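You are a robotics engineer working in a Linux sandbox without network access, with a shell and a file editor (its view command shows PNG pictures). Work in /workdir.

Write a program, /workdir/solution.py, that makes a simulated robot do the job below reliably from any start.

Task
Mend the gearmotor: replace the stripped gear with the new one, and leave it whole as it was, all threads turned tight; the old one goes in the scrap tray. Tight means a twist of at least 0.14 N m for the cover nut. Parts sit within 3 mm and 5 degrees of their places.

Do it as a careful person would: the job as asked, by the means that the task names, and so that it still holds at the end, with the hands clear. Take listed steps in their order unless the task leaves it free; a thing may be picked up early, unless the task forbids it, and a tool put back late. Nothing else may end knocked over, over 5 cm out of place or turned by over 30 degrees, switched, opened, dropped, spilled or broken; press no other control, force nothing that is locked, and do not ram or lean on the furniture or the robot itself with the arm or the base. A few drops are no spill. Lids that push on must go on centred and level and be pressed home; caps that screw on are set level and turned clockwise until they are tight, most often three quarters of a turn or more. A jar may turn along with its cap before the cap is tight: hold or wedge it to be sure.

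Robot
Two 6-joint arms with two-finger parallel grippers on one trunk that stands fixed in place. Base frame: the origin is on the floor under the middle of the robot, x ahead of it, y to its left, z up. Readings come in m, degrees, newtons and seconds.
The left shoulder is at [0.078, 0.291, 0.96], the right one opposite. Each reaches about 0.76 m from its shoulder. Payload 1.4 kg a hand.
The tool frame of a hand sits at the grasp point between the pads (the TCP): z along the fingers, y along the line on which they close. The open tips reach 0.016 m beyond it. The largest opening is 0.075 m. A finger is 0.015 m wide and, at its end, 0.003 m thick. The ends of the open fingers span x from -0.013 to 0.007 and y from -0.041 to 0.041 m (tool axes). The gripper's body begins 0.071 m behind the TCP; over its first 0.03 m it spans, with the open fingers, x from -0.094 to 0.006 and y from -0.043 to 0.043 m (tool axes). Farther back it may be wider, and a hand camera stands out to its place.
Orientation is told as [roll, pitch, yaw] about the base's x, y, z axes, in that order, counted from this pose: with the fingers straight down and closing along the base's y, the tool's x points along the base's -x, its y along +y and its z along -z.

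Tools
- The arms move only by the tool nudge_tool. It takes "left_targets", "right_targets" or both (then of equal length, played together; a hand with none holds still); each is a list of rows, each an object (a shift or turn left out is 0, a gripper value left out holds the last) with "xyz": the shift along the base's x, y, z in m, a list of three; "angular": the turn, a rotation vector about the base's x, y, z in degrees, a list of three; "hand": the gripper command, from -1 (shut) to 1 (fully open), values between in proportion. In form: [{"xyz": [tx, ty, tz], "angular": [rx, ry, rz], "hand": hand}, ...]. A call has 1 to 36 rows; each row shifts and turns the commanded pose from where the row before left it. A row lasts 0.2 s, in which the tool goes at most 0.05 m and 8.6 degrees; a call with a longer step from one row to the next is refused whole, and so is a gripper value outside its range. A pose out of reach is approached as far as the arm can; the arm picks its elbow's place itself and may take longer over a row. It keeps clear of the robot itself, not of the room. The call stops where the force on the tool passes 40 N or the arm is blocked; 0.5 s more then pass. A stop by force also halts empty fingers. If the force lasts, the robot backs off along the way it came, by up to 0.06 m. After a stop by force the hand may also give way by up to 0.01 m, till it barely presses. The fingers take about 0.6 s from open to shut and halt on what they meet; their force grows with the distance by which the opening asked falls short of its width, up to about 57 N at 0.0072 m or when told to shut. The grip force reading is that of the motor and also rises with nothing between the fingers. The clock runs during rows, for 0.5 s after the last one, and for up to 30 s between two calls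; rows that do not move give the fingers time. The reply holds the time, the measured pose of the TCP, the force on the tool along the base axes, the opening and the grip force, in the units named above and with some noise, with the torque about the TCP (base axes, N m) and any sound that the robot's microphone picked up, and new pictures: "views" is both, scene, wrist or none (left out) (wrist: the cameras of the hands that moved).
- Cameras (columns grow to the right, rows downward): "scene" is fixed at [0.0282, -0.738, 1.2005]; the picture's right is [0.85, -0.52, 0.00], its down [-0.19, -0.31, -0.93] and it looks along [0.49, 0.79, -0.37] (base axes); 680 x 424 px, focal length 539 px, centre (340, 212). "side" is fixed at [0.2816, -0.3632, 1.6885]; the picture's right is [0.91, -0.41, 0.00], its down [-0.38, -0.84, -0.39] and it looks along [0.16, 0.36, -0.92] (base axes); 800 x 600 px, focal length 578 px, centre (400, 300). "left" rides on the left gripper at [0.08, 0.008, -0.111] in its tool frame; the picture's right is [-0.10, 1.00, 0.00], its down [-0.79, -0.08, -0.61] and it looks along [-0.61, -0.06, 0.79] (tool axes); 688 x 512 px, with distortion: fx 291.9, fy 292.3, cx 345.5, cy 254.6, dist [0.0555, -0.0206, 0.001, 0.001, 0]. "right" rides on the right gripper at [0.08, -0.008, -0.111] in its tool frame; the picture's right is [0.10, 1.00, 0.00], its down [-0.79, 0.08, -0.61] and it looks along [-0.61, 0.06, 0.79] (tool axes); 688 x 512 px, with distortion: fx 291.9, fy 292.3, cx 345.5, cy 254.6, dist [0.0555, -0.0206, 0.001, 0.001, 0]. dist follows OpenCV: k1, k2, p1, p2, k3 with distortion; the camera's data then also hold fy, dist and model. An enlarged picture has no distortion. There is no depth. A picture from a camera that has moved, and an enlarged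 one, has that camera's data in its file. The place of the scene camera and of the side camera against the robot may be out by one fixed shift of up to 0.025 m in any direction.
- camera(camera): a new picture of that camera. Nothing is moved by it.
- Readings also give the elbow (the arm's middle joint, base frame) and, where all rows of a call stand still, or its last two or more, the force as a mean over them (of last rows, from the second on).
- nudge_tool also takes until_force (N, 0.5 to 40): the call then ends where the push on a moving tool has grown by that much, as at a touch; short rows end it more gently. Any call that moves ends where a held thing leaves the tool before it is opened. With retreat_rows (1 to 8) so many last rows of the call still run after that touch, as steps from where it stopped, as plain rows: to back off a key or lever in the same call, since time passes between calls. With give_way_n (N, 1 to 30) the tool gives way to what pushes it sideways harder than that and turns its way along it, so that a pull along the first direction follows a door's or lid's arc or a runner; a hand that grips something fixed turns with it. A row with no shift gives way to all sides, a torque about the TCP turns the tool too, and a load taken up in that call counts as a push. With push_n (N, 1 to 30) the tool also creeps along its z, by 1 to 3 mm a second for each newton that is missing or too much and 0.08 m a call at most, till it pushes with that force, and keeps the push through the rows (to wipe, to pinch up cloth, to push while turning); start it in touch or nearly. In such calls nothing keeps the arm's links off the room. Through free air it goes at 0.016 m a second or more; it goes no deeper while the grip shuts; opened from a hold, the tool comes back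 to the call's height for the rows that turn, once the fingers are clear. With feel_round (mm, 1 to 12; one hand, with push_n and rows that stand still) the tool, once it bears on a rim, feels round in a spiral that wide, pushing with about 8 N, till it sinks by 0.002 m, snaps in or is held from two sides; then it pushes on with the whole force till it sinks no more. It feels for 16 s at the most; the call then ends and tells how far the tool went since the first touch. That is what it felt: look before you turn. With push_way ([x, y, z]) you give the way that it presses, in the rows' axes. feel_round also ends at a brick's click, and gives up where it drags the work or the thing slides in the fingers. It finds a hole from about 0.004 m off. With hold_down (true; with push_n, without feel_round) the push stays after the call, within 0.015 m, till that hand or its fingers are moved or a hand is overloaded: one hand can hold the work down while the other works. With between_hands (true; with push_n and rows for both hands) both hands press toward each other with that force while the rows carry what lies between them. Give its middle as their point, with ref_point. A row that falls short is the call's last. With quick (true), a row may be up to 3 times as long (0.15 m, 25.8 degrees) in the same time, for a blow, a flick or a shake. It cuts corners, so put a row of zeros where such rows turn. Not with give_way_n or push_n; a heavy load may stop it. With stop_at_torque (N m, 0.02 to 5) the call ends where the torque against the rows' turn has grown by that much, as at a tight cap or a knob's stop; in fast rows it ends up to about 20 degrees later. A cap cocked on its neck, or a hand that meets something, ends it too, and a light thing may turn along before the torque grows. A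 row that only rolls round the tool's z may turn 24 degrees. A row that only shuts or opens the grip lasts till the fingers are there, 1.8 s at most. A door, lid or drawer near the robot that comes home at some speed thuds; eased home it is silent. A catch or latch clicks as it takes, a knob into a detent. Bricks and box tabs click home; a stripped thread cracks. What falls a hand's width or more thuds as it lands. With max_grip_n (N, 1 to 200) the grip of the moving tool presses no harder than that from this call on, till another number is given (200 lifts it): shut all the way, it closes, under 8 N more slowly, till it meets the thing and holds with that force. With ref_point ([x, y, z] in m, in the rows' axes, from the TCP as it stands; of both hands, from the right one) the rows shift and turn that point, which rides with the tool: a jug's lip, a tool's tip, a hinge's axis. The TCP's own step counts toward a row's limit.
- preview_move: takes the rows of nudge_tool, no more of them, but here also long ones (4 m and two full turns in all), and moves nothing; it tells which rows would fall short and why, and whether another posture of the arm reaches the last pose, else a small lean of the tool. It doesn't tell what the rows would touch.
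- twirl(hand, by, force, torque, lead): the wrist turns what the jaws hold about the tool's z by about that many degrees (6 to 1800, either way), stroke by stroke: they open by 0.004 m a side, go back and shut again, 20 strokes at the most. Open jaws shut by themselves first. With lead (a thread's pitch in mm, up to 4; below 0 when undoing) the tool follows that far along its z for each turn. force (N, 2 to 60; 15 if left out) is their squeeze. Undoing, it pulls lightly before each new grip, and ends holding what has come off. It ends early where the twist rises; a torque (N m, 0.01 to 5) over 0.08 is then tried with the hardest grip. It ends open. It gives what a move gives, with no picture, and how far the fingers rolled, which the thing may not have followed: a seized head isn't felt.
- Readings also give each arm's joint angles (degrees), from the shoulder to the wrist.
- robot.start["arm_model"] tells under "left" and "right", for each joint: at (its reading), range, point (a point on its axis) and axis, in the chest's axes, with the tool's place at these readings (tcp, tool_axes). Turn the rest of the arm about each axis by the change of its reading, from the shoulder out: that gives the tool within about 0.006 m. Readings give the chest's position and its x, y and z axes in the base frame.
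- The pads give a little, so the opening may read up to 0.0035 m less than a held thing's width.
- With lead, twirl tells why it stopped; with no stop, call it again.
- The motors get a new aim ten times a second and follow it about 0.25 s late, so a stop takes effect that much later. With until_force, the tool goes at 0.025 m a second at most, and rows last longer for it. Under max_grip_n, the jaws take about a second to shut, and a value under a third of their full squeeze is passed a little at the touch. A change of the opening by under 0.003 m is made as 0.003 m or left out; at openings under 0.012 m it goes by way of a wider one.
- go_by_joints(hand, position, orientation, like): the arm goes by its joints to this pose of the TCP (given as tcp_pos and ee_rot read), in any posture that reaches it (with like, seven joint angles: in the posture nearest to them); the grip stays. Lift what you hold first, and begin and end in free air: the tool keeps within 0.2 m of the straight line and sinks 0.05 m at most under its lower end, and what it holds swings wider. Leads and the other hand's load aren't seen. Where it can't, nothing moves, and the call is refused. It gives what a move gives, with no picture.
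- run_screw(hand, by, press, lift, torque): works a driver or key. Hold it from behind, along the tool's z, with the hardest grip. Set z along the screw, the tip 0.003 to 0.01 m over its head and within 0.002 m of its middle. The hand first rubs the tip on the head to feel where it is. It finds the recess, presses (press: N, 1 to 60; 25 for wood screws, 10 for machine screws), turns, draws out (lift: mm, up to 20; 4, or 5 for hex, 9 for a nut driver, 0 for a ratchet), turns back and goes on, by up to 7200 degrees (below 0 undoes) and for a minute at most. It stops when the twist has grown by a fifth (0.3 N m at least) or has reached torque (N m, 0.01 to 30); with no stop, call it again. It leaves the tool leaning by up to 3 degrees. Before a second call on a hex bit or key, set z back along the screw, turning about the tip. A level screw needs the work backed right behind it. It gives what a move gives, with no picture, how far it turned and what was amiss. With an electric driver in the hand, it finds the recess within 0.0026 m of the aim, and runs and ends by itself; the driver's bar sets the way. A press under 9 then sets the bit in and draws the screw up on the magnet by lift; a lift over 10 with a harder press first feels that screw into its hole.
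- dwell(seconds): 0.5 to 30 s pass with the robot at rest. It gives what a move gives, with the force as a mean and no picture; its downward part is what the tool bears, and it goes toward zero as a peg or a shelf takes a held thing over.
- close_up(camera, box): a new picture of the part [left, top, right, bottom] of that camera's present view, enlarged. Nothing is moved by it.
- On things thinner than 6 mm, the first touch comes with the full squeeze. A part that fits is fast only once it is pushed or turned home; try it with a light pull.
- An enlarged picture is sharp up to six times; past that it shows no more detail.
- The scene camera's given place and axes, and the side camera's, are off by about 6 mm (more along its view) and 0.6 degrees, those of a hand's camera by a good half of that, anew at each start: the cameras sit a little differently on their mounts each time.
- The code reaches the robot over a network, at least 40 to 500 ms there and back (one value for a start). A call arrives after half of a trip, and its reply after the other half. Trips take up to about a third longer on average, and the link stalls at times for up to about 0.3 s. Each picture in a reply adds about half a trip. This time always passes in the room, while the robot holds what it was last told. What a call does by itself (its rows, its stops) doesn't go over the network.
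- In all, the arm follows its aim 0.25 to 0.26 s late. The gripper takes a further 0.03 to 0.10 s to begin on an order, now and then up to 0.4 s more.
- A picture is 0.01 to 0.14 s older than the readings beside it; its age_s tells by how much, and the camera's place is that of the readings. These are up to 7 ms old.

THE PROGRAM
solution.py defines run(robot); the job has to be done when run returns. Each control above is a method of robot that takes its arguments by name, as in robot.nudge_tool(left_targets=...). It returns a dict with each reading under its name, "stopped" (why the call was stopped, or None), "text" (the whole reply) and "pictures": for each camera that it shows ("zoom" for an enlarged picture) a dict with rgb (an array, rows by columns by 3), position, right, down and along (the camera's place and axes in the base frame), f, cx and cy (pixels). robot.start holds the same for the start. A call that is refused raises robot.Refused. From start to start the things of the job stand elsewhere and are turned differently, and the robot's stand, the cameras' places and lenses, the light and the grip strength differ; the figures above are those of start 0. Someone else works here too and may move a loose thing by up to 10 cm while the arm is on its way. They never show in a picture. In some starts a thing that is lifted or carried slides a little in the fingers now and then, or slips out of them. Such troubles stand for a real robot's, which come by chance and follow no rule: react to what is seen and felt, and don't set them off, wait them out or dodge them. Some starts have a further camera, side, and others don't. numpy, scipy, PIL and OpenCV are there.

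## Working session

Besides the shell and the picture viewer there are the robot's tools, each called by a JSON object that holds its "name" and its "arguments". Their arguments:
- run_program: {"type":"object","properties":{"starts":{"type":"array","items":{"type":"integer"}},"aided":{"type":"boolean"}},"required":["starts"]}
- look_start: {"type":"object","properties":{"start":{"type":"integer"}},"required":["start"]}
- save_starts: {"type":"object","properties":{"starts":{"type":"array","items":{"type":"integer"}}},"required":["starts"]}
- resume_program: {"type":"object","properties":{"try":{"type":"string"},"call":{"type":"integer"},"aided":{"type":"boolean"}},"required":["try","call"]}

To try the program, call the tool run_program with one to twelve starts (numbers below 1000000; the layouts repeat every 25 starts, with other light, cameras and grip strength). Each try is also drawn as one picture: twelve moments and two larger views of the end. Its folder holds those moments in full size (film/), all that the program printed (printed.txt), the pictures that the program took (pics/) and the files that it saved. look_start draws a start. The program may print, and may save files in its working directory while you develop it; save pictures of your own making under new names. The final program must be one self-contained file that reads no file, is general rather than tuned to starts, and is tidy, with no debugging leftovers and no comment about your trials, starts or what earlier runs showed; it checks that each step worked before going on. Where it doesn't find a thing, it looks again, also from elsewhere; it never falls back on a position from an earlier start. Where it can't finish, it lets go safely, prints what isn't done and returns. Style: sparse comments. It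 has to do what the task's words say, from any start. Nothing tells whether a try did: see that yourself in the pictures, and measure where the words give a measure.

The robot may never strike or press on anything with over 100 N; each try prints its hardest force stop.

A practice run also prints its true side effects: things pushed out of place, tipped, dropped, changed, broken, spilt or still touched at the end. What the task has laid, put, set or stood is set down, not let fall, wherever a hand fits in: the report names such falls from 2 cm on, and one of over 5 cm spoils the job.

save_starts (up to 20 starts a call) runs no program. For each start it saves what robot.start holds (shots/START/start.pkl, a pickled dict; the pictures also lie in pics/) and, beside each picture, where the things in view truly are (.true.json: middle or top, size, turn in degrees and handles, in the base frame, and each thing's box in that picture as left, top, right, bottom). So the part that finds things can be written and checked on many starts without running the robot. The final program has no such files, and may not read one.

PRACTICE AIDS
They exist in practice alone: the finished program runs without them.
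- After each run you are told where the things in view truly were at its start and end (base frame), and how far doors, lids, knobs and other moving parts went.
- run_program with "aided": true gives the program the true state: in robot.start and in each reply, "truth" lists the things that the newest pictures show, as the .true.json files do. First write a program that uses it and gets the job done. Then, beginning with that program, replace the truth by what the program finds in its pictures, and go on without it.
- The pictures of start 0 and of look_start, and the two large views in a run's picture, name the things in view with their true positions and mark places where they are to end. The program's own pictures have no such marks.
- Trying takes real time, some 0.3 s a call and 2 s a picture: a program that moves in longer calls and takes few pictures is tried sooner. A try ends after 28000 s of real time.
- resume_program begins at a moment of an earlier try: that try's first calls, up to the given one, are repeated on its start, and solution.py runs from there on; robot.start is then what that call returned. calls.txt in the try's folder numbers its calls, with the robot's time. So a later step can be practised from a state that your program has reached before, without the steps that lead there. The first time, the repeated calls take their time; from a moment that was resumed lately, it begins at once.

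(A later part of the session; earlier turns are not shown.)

View /tmp/a.png

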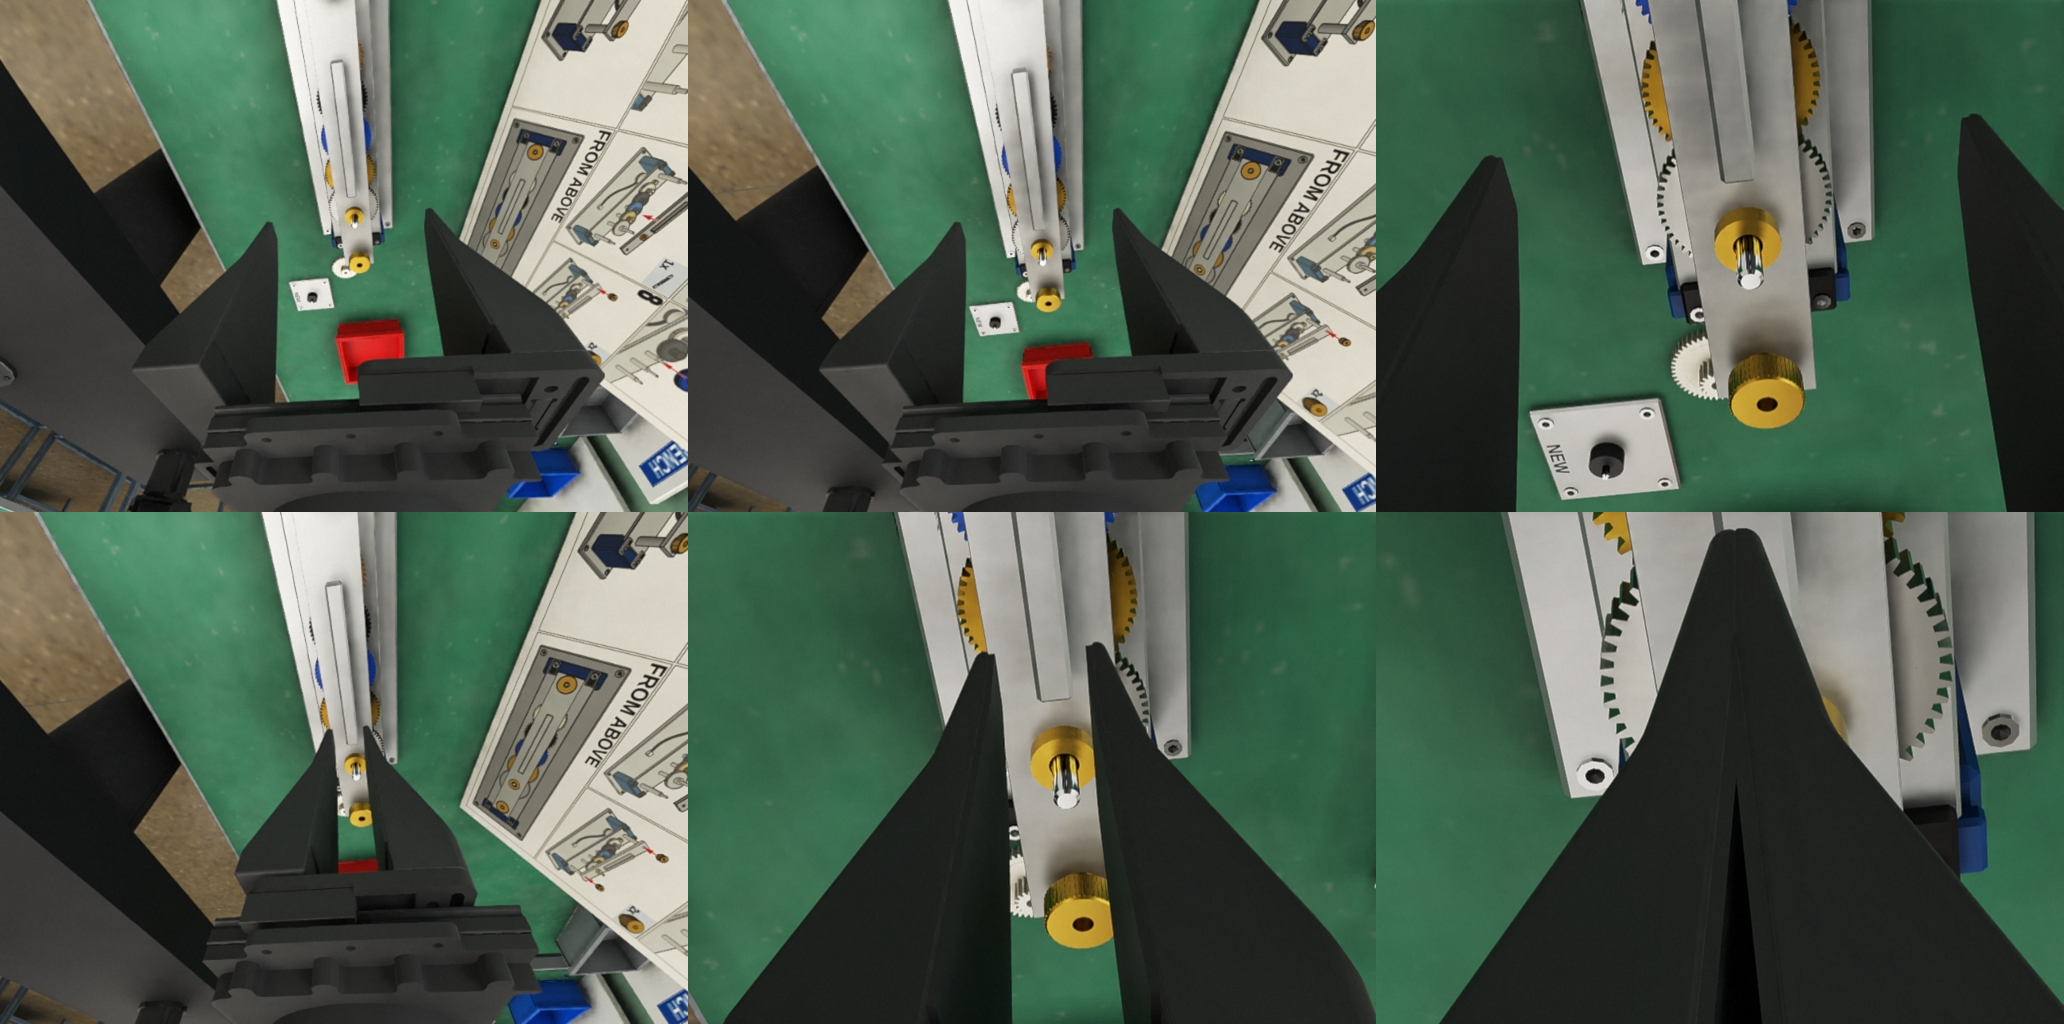

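```bash
cd /workdir; cat > solution.py <<'EOF'
import numpy as np, pickle, os, sys
from scipy.spatial.transform import Rotation as Rot
R0=np.diag([-1.,1,-1])
def rpy(a): return Rot.from_euler('xyz',a,degrees=True).as_matrix()@R0
LOG=[]
def proj(p, X):
    d=np.array(X)-p['position']
    return np.array([p['cx']+p['f']*d@p['right']/(d@p['along']), p['cy']+p['f']*d@p['down']/(d@p['along'])])
def run(robot):
    s=robot.start
    h='left'
    P=np.array(s[h+'_tcp_pos']); R=rpy(s[h+'_ee_rot'])
    st={'P':P,'R':R}
    def go(p,Rn,hand=None,n=None,still=1,**kw):
        dp=np.array(p)-st['P']; dr=Rot.from_matrix(Rn@st['R'].T).as_rotvec(degrees=True)
        n=n or int(max(1,np.ceil(np.linalg.norm(dp)/0.02),np.ceil(np.linalg.norm(dr)/6)))
        rows=[{'xyz':list(dp/n),'angular':list(dr/n)} for _ in range(n)]+[{} for _ in range(still)]
        if hand is not None: rows[0]['hand']=hand
        r=robot.nudge_tool(**{h+'_targets':rows},**kw)
        st['P']=np.array(p);st['R']=Rn
        LOG.append((st['P'].copy(),Rn.copy(),{k:v for k,v in r.items() if k!='pictures'}))
        print('cmd',np.round(p,4),'err mm',np.round((np.array(r[h+'_tcp_pos'])-p)*1000,1),r[h+'_ee_rot'],r[h+'_joint angles'],r[h+'_contact_force'],r[h+'_width'],r['stopped'],r['time'])
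        return r
    def zoom(cam,X,r):
        p=s['pictures'][cam]; H,W=p['rgb'].shape[:2]
        u=proj(p,X)
        l=int(np.clip(u[0]-r,0,W-2*r)); t=int(np.clip(u[1]-r*H/W,0,H-2*r*H/W))
        robot.close_up(camera=cam,box=[l,t,l+2*r,int(t+2*r*H/W)])
    T=np.array([0.30,0.36,0.93])
    go(T,rpy([0,0,30]),hand=-0.3)
    zoom('scene',T+[0,0,0.07],200)
    zoom('scene',T+[0,0,0.015],60)
    go(T,rpy([0,0,-60]))
    zoom('scene',T+[0,0,0.07],200)
    zoom('scene',T+[0,0,0.015],60)
    # survey of the motor
    for p,a in [([0.41,0.10,0.95],[0,0,-90]),([0.41,0.20,0.92],[0,0,-90]),([0.41,0.27,0.92],[0,0,-90]),([0.41,0.33,0.92],[0,0,-90]),([0.36,0.27,0.90],[0,0,0]),([0.36,0.18,0.90],[0,0,0]),([0.36,0.09,0.90],[0,0,0]),([0.40,0.25,0.88],[0,-25,0]),([0.40,0.11,0.88],[0,-25,0]),([0.41,0.18,0.92],[0,0,70]),([0.41,0.10,0.92],[0,0,70])]:
        go(p,rpy(a),hand=1,views='wrist')
        robot.close_up(camera='left',box=[200,60,490,276])
EOF
```

```text
(no output)
```

{"name": "run_program", "arguments": {"starts": [20]}}

```text
start 20: the program ran to its end; ended at 34 s after 28 calls; force stops 0; side effects: none; picture: runs/005_start20/film.png
truly, at the start (base frame, m): new gear middle [0.387, -0.011, 0.747], turned -34.0 degrees; black gear middle [0.41, 0.211, 0.807], turned -90.0 degrees; blue gear middle [0.41, 0.185, 0.814], turned -90.0 degrees; gold gear middle [0.41, 0.158, 0.821], turned -90.0 degrees; output gear middle [0.41, 0.129, 0.839], turned -90.0 degrees; gear cover plate middle [0.41, 0.18, 0.841], turned -90.0 degrees; cover nut middle [0.41, 0.278, 0.845], turned -90.0 degrees; cover nut middle [0.41, 0.082, 0.845], turned -90.0 degrees; stripped gear middle [0.41, 0.237, 0.8], turned -90.0 degrees; scrap tray top [0.41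, -0.2, 0.744], turned -90.0 degrees; scrap tray middle [0.41, -0.2, 0.757], turned -90.0 degrees; leaflet middle [0.66, 0.161, 0.873], turned -99.0 degrees
truly, at the end (base frame, m): new gear middle [0.387, -0.011, 0.747], turned -34.0 degrees; black gear middle [0.41, 0.211, 0.807], turned -90.0 degrees; blue gear middle [0.41, 0.185, 0.814], turned -90.0 degrees; gold gear middle [0.41, 0.158, 0.821], turned -90.0 degrees; output gear middle [0.41, 0.129, 0.839], turned -90.0 degrees; gear cover plate middle [0.41, 0.18, 0.841], turned -90.0 degrees; cover nut middle [0.41, 0.278, 0.845], turned -90.0 degrees; cover nut middle [0.41, 0.082, 0.845], turned -90.0 degrees; stripped gear middle [0.41, 0.237, 0.8], turned -90.0 degrees; scrap tray top [0.41, -0.2, 0.744], turned -90.0 degrees; leaflet middle [0.66, 0.161, 0.873], turned -99.0 degrees; scrap tray middle [0.41, -0.2, 0.757], turned -90.0 degrees
cmd [0.3  0.36 0.93] err mm [-0.4 -2.1  1.8] [0.1, -0.4, 30.0] [-16.0, 4.4, 0.0, 111.0, 64.2, 90.1, 14.0] [-2.4, -0.9, -0.6] 0.0264 None 2.8
cmd [0.3  0.36 0.93] err mm [-0.3  1.   0.1] [-0.2, 0.0, -59.4] [-5.1, -0.5, 0.0, 116.6, 64.1, 90.0, -64.4] [-0.1, 0.6, 1.3] 0.0264 None 6.7
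cmd [0.41 0.1  0.95] err mm [-0.9  0.3  0.7] [0.5, -0.3, -89.6] [34.9, 35.0, 0.0, 65.3, 79.1, 90.0, -54.7] [-1.5, 0.0, 0.0] 0.075 None 10.6
cmd [0.41 0.2  0.92] err mm [-2.3 -0.2 -1.5] [-0.2, 0.2, -89.9] [22.6, 24.4, 0.0, 89.0, 67.0, 90.1, -67.4] [1.0, -1.1, 1.0] 0.075 None 12.7
cmd [0.41 0.27 0.92] err mm [-1.9  0.2 -2.1] [-0.2, 0.3, -89.9] [12.1, 19.9, 0.0, 95.4, 65.0, 90.2, -77.8] [1.0, -0.8, 1.3] 0.075 None 14.4
cmd [0.41 0.33 0.92] err mm [-2.   1.  -1.1] [-0.2, 0.3, -90.0] [2.3, 18.2, 0.0, 97.5, 64.6, 90.3, -87.7] [0.9, -0.2, 0.1] 0.075 None 15.8
cmd [0.36 0.27 0.9 ] err mm [-0.7  0.  -0.8] [-0.1, 0.1, -0.4] [5.0, 18.3, 0.0, 101.8, 60.0, 89.9, 4.6] [1.9, -0.1, 0.8] 0.075 None 19.7
cmd [0.36 0.18 0.9 ] err mm [0.  0.2 2.1] [-0.4, -0.5, -0.1] [19.1, 21.7, 0.0, 96.4, 61.3, 89.8, 19.0] [-1.0, -0.4, -0.4] 0.075 None 21.6
cmd [0.36 0.09 0.9 ] err mm [-1.4  0.3  0.7] [-0.4, -0.3, -0.1] [31.4, 30.0, 0.0, 84.5, 65.0, 89.8, 31.3] [-0.5, 0.8, -0.5] 0.075 None 23.5
cmd [0.4  0.25 0.88] err mm [-0.7 -0.6  0.5] [0.3, -24.7, -0.1] [9.4, 7.4, 0.0, 120.8, 27.5, 94.2, 8.4] [1.2, -1.4, -0.1] 0.075 None 26.1
cmd [0.4  0.11 0.88] err mm [-1.4  0.6  1.9] [-0.3, -25.1, -0.1] [31.5, 17.3, 0.0, 107.9, 32.9, 102.5, 28.9] [0.3, -0.4, -0.2] 0.075 None 28.6
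cmd [0.41 0.18 0.92] err mm [-1.8  1.1  1.8] [-0.2, -0.5, 69.5] [12.2, 22.6, 0.0, 90.5, 66.5, 90.4, 81.7] [-0.7, 0.2, -1.1] 0.075 None 32.1
cmd [0.41 0.1  0.92] err mm [0.3 3.2 2.3] [-0.3, -0.3, 69.8] [23.2, 28.4, 0.0, 82.1, 69.2, 90.3, 93.0] [-0.3, 0.1, -0.6] 0.075 None 33.7
```

```bash
cd /workdir; cat > dev/mont.py <<'EOF'
import cv2,sys,numpy as np
def mont(ims,out,cols=3,size=(688,512),gamma=1.0,labels=None):
    o=[]
    for i,im in enumerate(ims):
        lab=None
        if isinstance(im,str): lab=im.split('/')[-1][:-4]; im=cv2.imread(im)
        if labels: lab=labels[i]
        im=cv2.resize(im,size,interpolation=cv2.INTER_AREA)
        if gamma!=1: im=(255*(im/255.)**gamma).astype(np.uint8)
        if lab: cv2.putText(im,str(lab),(4,16),0,0.5,(0,255,255),1,cv2.LINE_AA)
        o.append(im)
    while len(o)%cols: o.append(np.zeros_like(o[0]))
    cv2.imwrite(out,np.vstack([np.hstack(o[i:i+cols]) for i in range(0,len(o),cols)]))
if __name__=='__main__':
    out,cols,w,h,g=sys.argv[1],int(sys.argv[2]),int(sys.argv[3]),int(sys.argv[4]),float(sys.argv[5])
    mont(sys.argv[6:],out,cols,(w,h),g)
EOF
d=runs/005_start20/pics; python3 dev/mont.py /tmp/a.png 2 680 424 0.5 $d/00[1-4]_zoom.png;  python3 dev/mont.py /tmp/b.png 4 516 384 1 $(ls $d/*left.png | tail -n +2)
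```

```text
(no output)
```

View /tmp/a.png

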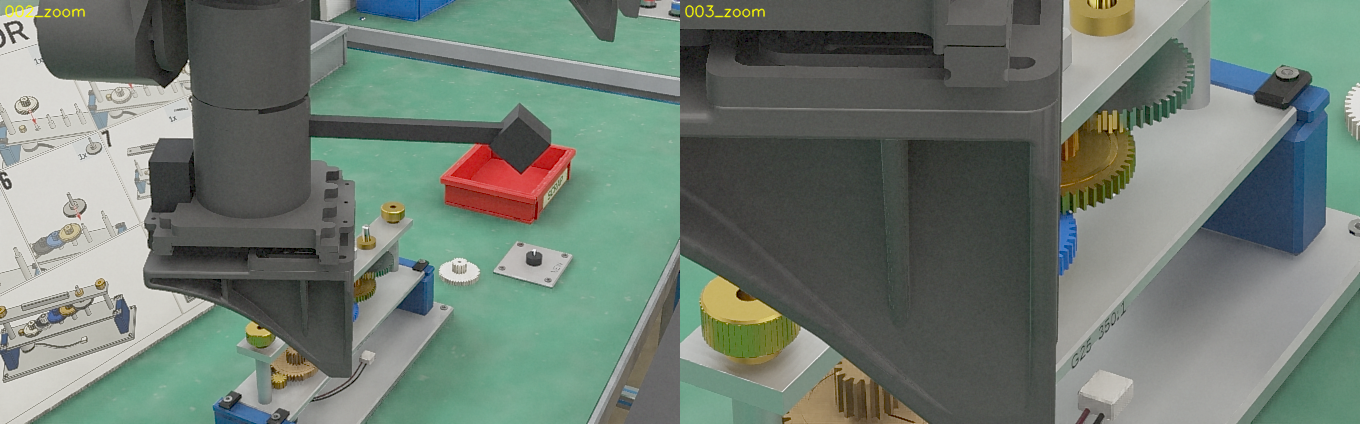

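View /tmp/b.png

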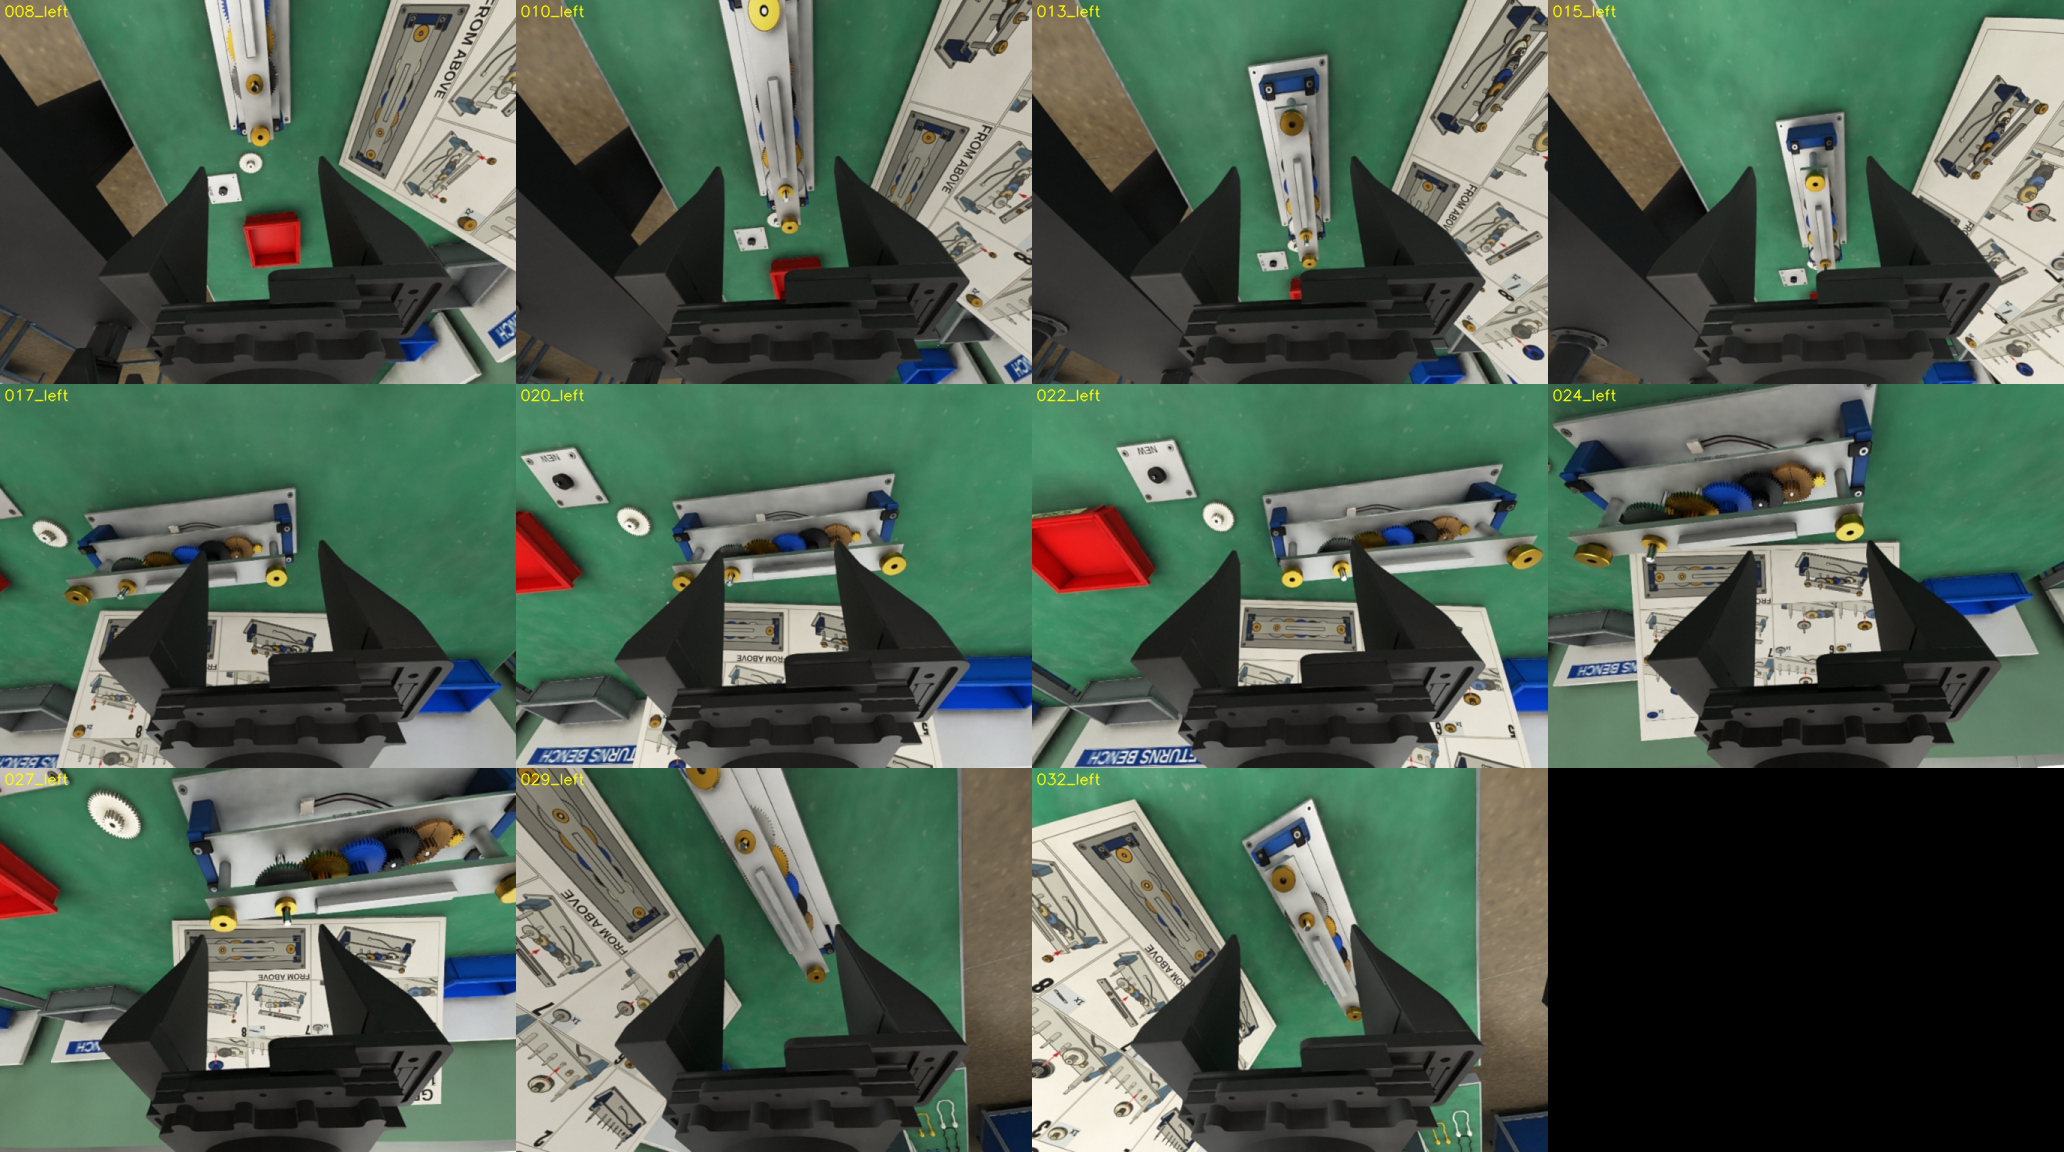

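```bash
cd /workdir; d=runs/005_start20/pics; ls $d | grep zoom.png | tr '\n' ' '; python3 dev/mont.py /tmp/a.png 2 688 512 1 $d/016_zoom.png $d/025_zoom.png $d/028_zoom.png $d/033_zoom.png; cat $d/016_zoom.json; cat $d/015_left.json
```

```text
002_zoom.png 003_zoom.png 006_zoom.png 007_zoom.png 009_zoom.png 012_zoom.png 014_zoom.png 016_zoom.png 019_zoom.png 021_zoom.png 023_zoom.png 026_zoom.png 028_zoom.png 031_zoom.png 033_zoom.png {"position": [0.4172, 0.4107, 1.0303], "right": [0.9953, -0.0968, -0.0046], "down": [-0.074, -0.7899, 0.6088], "along": [-0.0626, -0.6055, -0.7934], "f": 700.7, "cx": 345.5, "cy": 458.2, "age_s": 0.045}{"position": [0.4172, 0.4106, 1.0303], "right": [0.9953, -0.0969, -0.0046], "down": [-0.0741, -0.7899, 0.6088], "along": [-0.0626, -0.6055, -0.7934], "f": 291.9, "cx": 345.5, "cy": 254.6, "fy": 292.3, "dist": [0.0555, -0.0206, 0.001, 0.001, 0], "model": "radial", "age_s": 0.032}[ WARN:0@0.051] global loadsave.cpp:275 findDecoder imread_('runs/005_start20/pics/025_zoom.png'): can't open/read file: check file path/integrity
Traceback (most recent call last):
  File "/workdir/dev/mont.py", line 16, in <module>
    mont(sys.argv[6:],out,cols,(w,h),g)
    ~~~~^^^^^^^^^^^^^^^^^^^^^^^^^^^^^^^
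  File "/workdir/dev/mont.py", line 8, in mont
    im=cv2.resize(im,size,interpolation=cv2.INTER_AREA)
cv2.error: OpenCV(4.12.0) /io/opencv/modules/imgproc/src/resize.cpp:4208: error: (-215:Assertion failed) !ssize.empty() in function 'resize'
```

View /tmp/a.png

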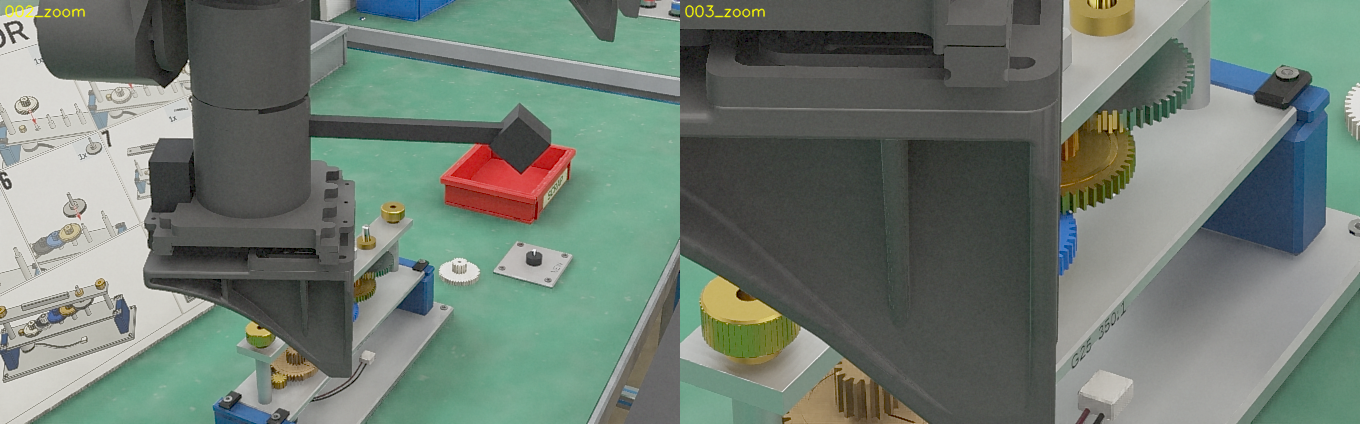

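```bash
cd /workdir; d=runs/005_start20/pics; python3 dev/mont.py /tmp/a.png 2 688 512 1 $d/016_zoom.png $d/026_zoom.png $d/028_zoom.png $d/033_zoom.png
```

```text
(no output)
```

View /tmp/a.png

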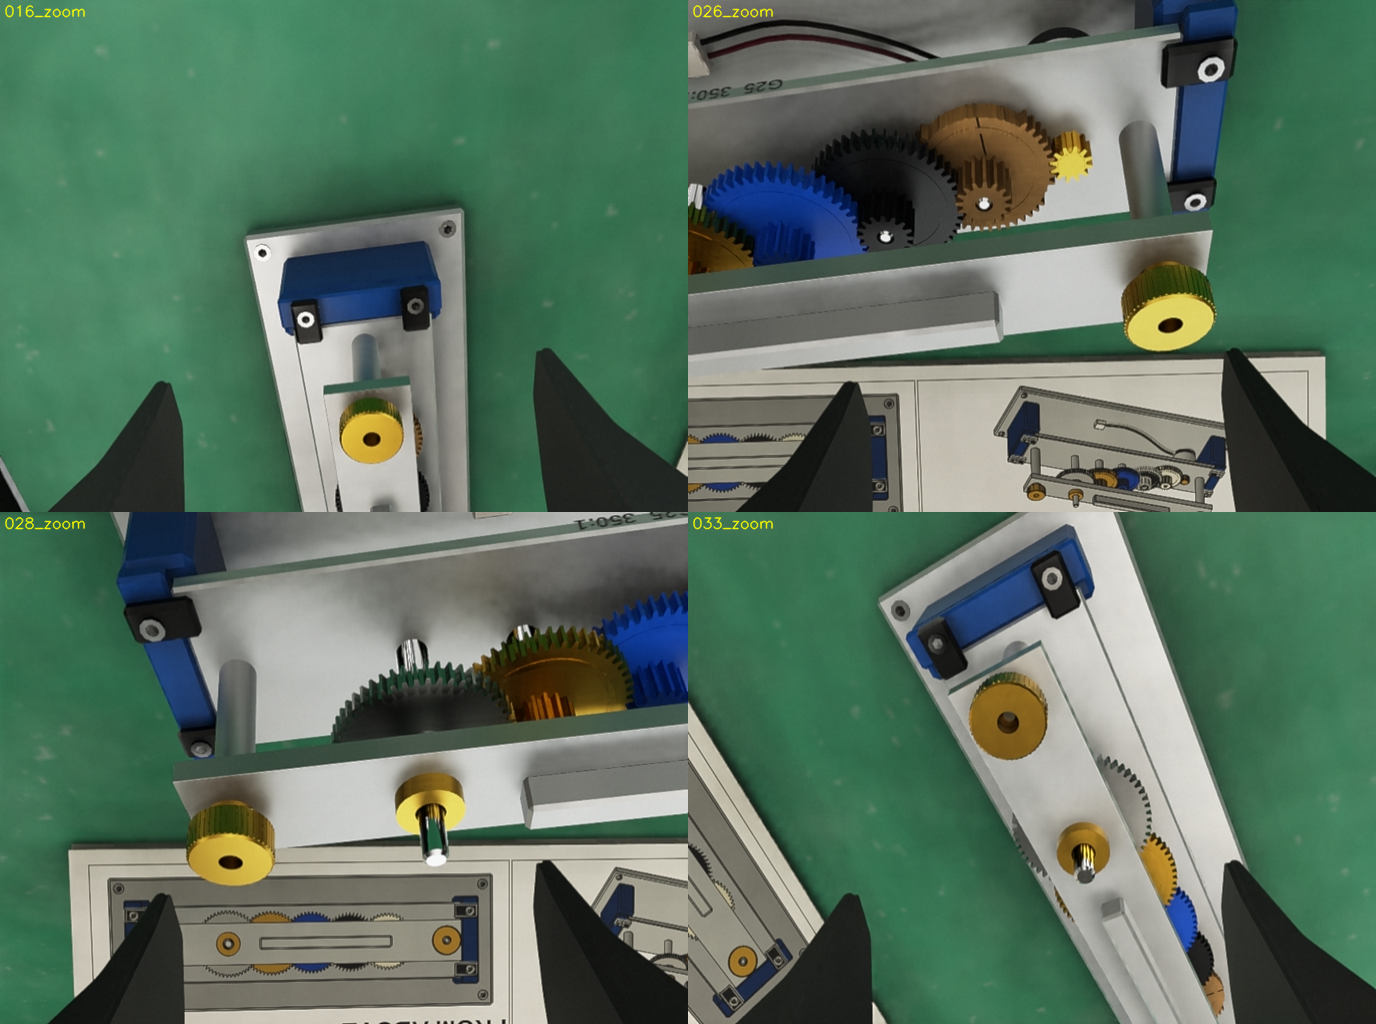

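```bash
cd /workdir; cat > dev/ba0.py <<'EOF'
import numpy as np, json
from scipy.optimize import least_squares
from scipy.spatial.transform import Rotation as Rot
M=np.array([[0,1,0],[-1,0,0],[0,0,1.]]); O=np.array([0.41,0.18,0.74])  # base = M@x+O
obs={
'runs/003_start20/pics/006_zoom':{'nut-':(562,72),'nut+':(254,444),'base--':(478,87),'base-+':(649,200),'base+-':(106,531),'bs--':(482,102),'bs-+':(630,201),'bs+-':(127,527),'cov--':(541,53),'cov-+':(600,89),'cov+-':(205,458),'cov++':(265,497),'ribA.-':(499,143),'ribA.+':(510,150),'ribB.-':(357,310),'ribB.+':(369,318),'cs-+':(603,140),'cs+-':(180,497),'cs++':(264,559),'shaft':(333,346)},
'runs/003_start20/pics/001_zoom':{'nut-':(199,270),'nut+':(439,54),'shaft':(390,86),'cov-+':(156,306),'cov--':(214,323),'cov+-':(474,73),'ribA.+':(248,229),'ribA.-':(264,233),'ribB.-':(374,126),'cs-+':(142,399),'cs+-':(493,151),'bs+-':(532,234),'base+-':(549,233),'pin0':(262,308),'mp':(232,362),'deck+-':(496,169),'blkb+-':(513,236)},
'runs/005_start20/pics/016_zoom':{'base--':(246,236),'base-+':(462,209),'bs--':(262,253),'bs-+':(448,229),'cs--':(306,320),'cs-+':(415,306),'nut-':(372,439),'cov--':(324,396),'cov-+':(411,386),'blkb--':(285,260),'blkb-+':(430,242),'blkt--':(278,300),'blkt-+':(441,282)},
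'runs/005_start20/pics/026_zoom':{'cs--':(523,69),'cs-+':(507,202),'nut-':(481,325),'cov--':(524,231),'deck--':(492,33),'pin0':(296,204),'pin1':(197,237),'mp':(384,164),'ribA.-':(309,313),'ribA.+':(311,341),'clA--':(477,54),'clB--':(548,47),'clC--':(545,82),'clD--':(476,89),'blkt--':(547,12)},
'runs/005_start20/pics/028_zoom':{'cs+-':(152,118),'cs++':(201,237),'nut+':(231,350),'shaft':(436,346),'cov+-':(173,268),'deck+-':(174,77),'ribB.-':(532,284),'ribB.+':(530,315),'clA+-':(193,92),'clB+-':(124,101),'clC+-':(134,131),'clD+-':(200,123),'blkt+-':(117,66)},
'runs/005_start20/pics/033_zoom':{'base++':(190,93),'bs++':(212,97),'cs++':(248,130),'cs+-':(364,65),'nut+':(320,209),'cov++':(261,183),'cov+-':(355,135),'shaft':(398,364),'blkb+-':(386,12),'blkt+-':(406,60)},
}
init={'nut':[98,0,112],'base':[135,45,4],'bs':[128,38,6],'cov':[108,14,99],'ribA':[-60,3,109],'ribB':[35,3,109],'cs':[117,22,58],'shaft':[51,0,117],'pin0':[-57,0,67],'pin1':[-31,0,74],'mp':[-78,0,58],'deck':[112,28,51],'blkb':[122,33,4],'blkt':[122,33,50],'clA':[107,26,55],'clB':[122,26,55],'clC':[122,18,55],'clD':[107,18,55]}
names=list(init)
def pt(P,n):
    b=n.rstrip('+-.'); s=n[len(b):]; p=P[b].copy()
    if s[:1]=='-': p[0]*=-1
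    if s[1:2]=='-': p[1]*=-1
    return p/1000
cams={k:json.load(open(k+'.json')) for k in obs}
def res(x):
    P={n:x[3*i:3*i+3] for i,n in enumerate(names)}; r=[]
    for j,(k,o) in enumerate(obs.items()):
        c=cams[k]; d=x[3*len(names)+6*j:][:6]
        R=np.array([c['right'],c['down'],c['along']])@Rot.from_rotvec(d[:3]/57.3).as_matrix(); C=np.array(c['position'])+d[3:]/1000
        for n,uv in o.items():
            q=R@(M@pt(P,n)+O-C); r+=list(c['f']*q[:2]/q[2]+[c['cx'],c['cy']]-np.array(uv)-0.5)
        r+=list(d[:3]/3)+list(d[3:]/15)
    r+=[10*(P['nut'][0]-98),10*P['nut'][1],10*(P['cov'][2]-99)]+[10*P[n][1] for n in('shaft','pin0','pin1','mp')]
    return np.array(r)
x=np.r_[np.array([init[n] for n in names],float).ravel(),np.zeros(6*len(obs))]
s=least_squares(res,x,loss='soft_l1')
for i,n in enumerate(names): print(n,np.round(s.x[3*i:3*i+3],1))
print(np.round(s.x[3*len(names):].reshape(-1,6),1)); print(np.sort(np.abs(s.fun))[-10:], np.median(np.abs(s.fun)))
EOF
python3 dev/ba0.py
```

```text
nut [ 98.   0. 112.]
base [128.7  43.7   7.4]
bs [122.5  37.8   9.2]
cov [107.7  13.6  99. ]
ribA [-59.7   3.3 107.1]
ribB [ 30.4   3.3 108.5]
cs [113.8  19.8  56.1]
shaft [ 51.8   0.  117.2]
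pin0 [-57.2   0.   68.8]
pin1 [-32.    0.   76.2]
mp [-80.4   0.   58.2]
deck [106.8  25.8  51. ]
blkb [117.9  29.7   8.3]
blkt [118.7  29.6  50.5]
clA [104.3  19.3  47.8]
clB [118.3  25.5  57.2]
clC [117.9  19.4  60.3]
clD [103.4  15.4  54.6]
[[  0.1   0.1   0.3  -2.1  -5.3   8.7]
 [  0.2   0.7  -0.3 -13.4   1.8   6.4]
 [  0.4   1.    1.5  -1.9  -4.   -3.5]
 [ -0.1   0.9   0.8   1.2  -0.9  -1.2]
 [ -0.4   0.    1.4   3.9  -0.5  -0.7]
 [  0.1   1.1   1.   -1.6   2.3  -4.6]]
[ 2.54136252  2.69705524  2.77611316  3.0017962   3.3889432   5.02987853
  7.53517695 10.05118909 17.68443253 31.93822597] 0.3722207324516944
```

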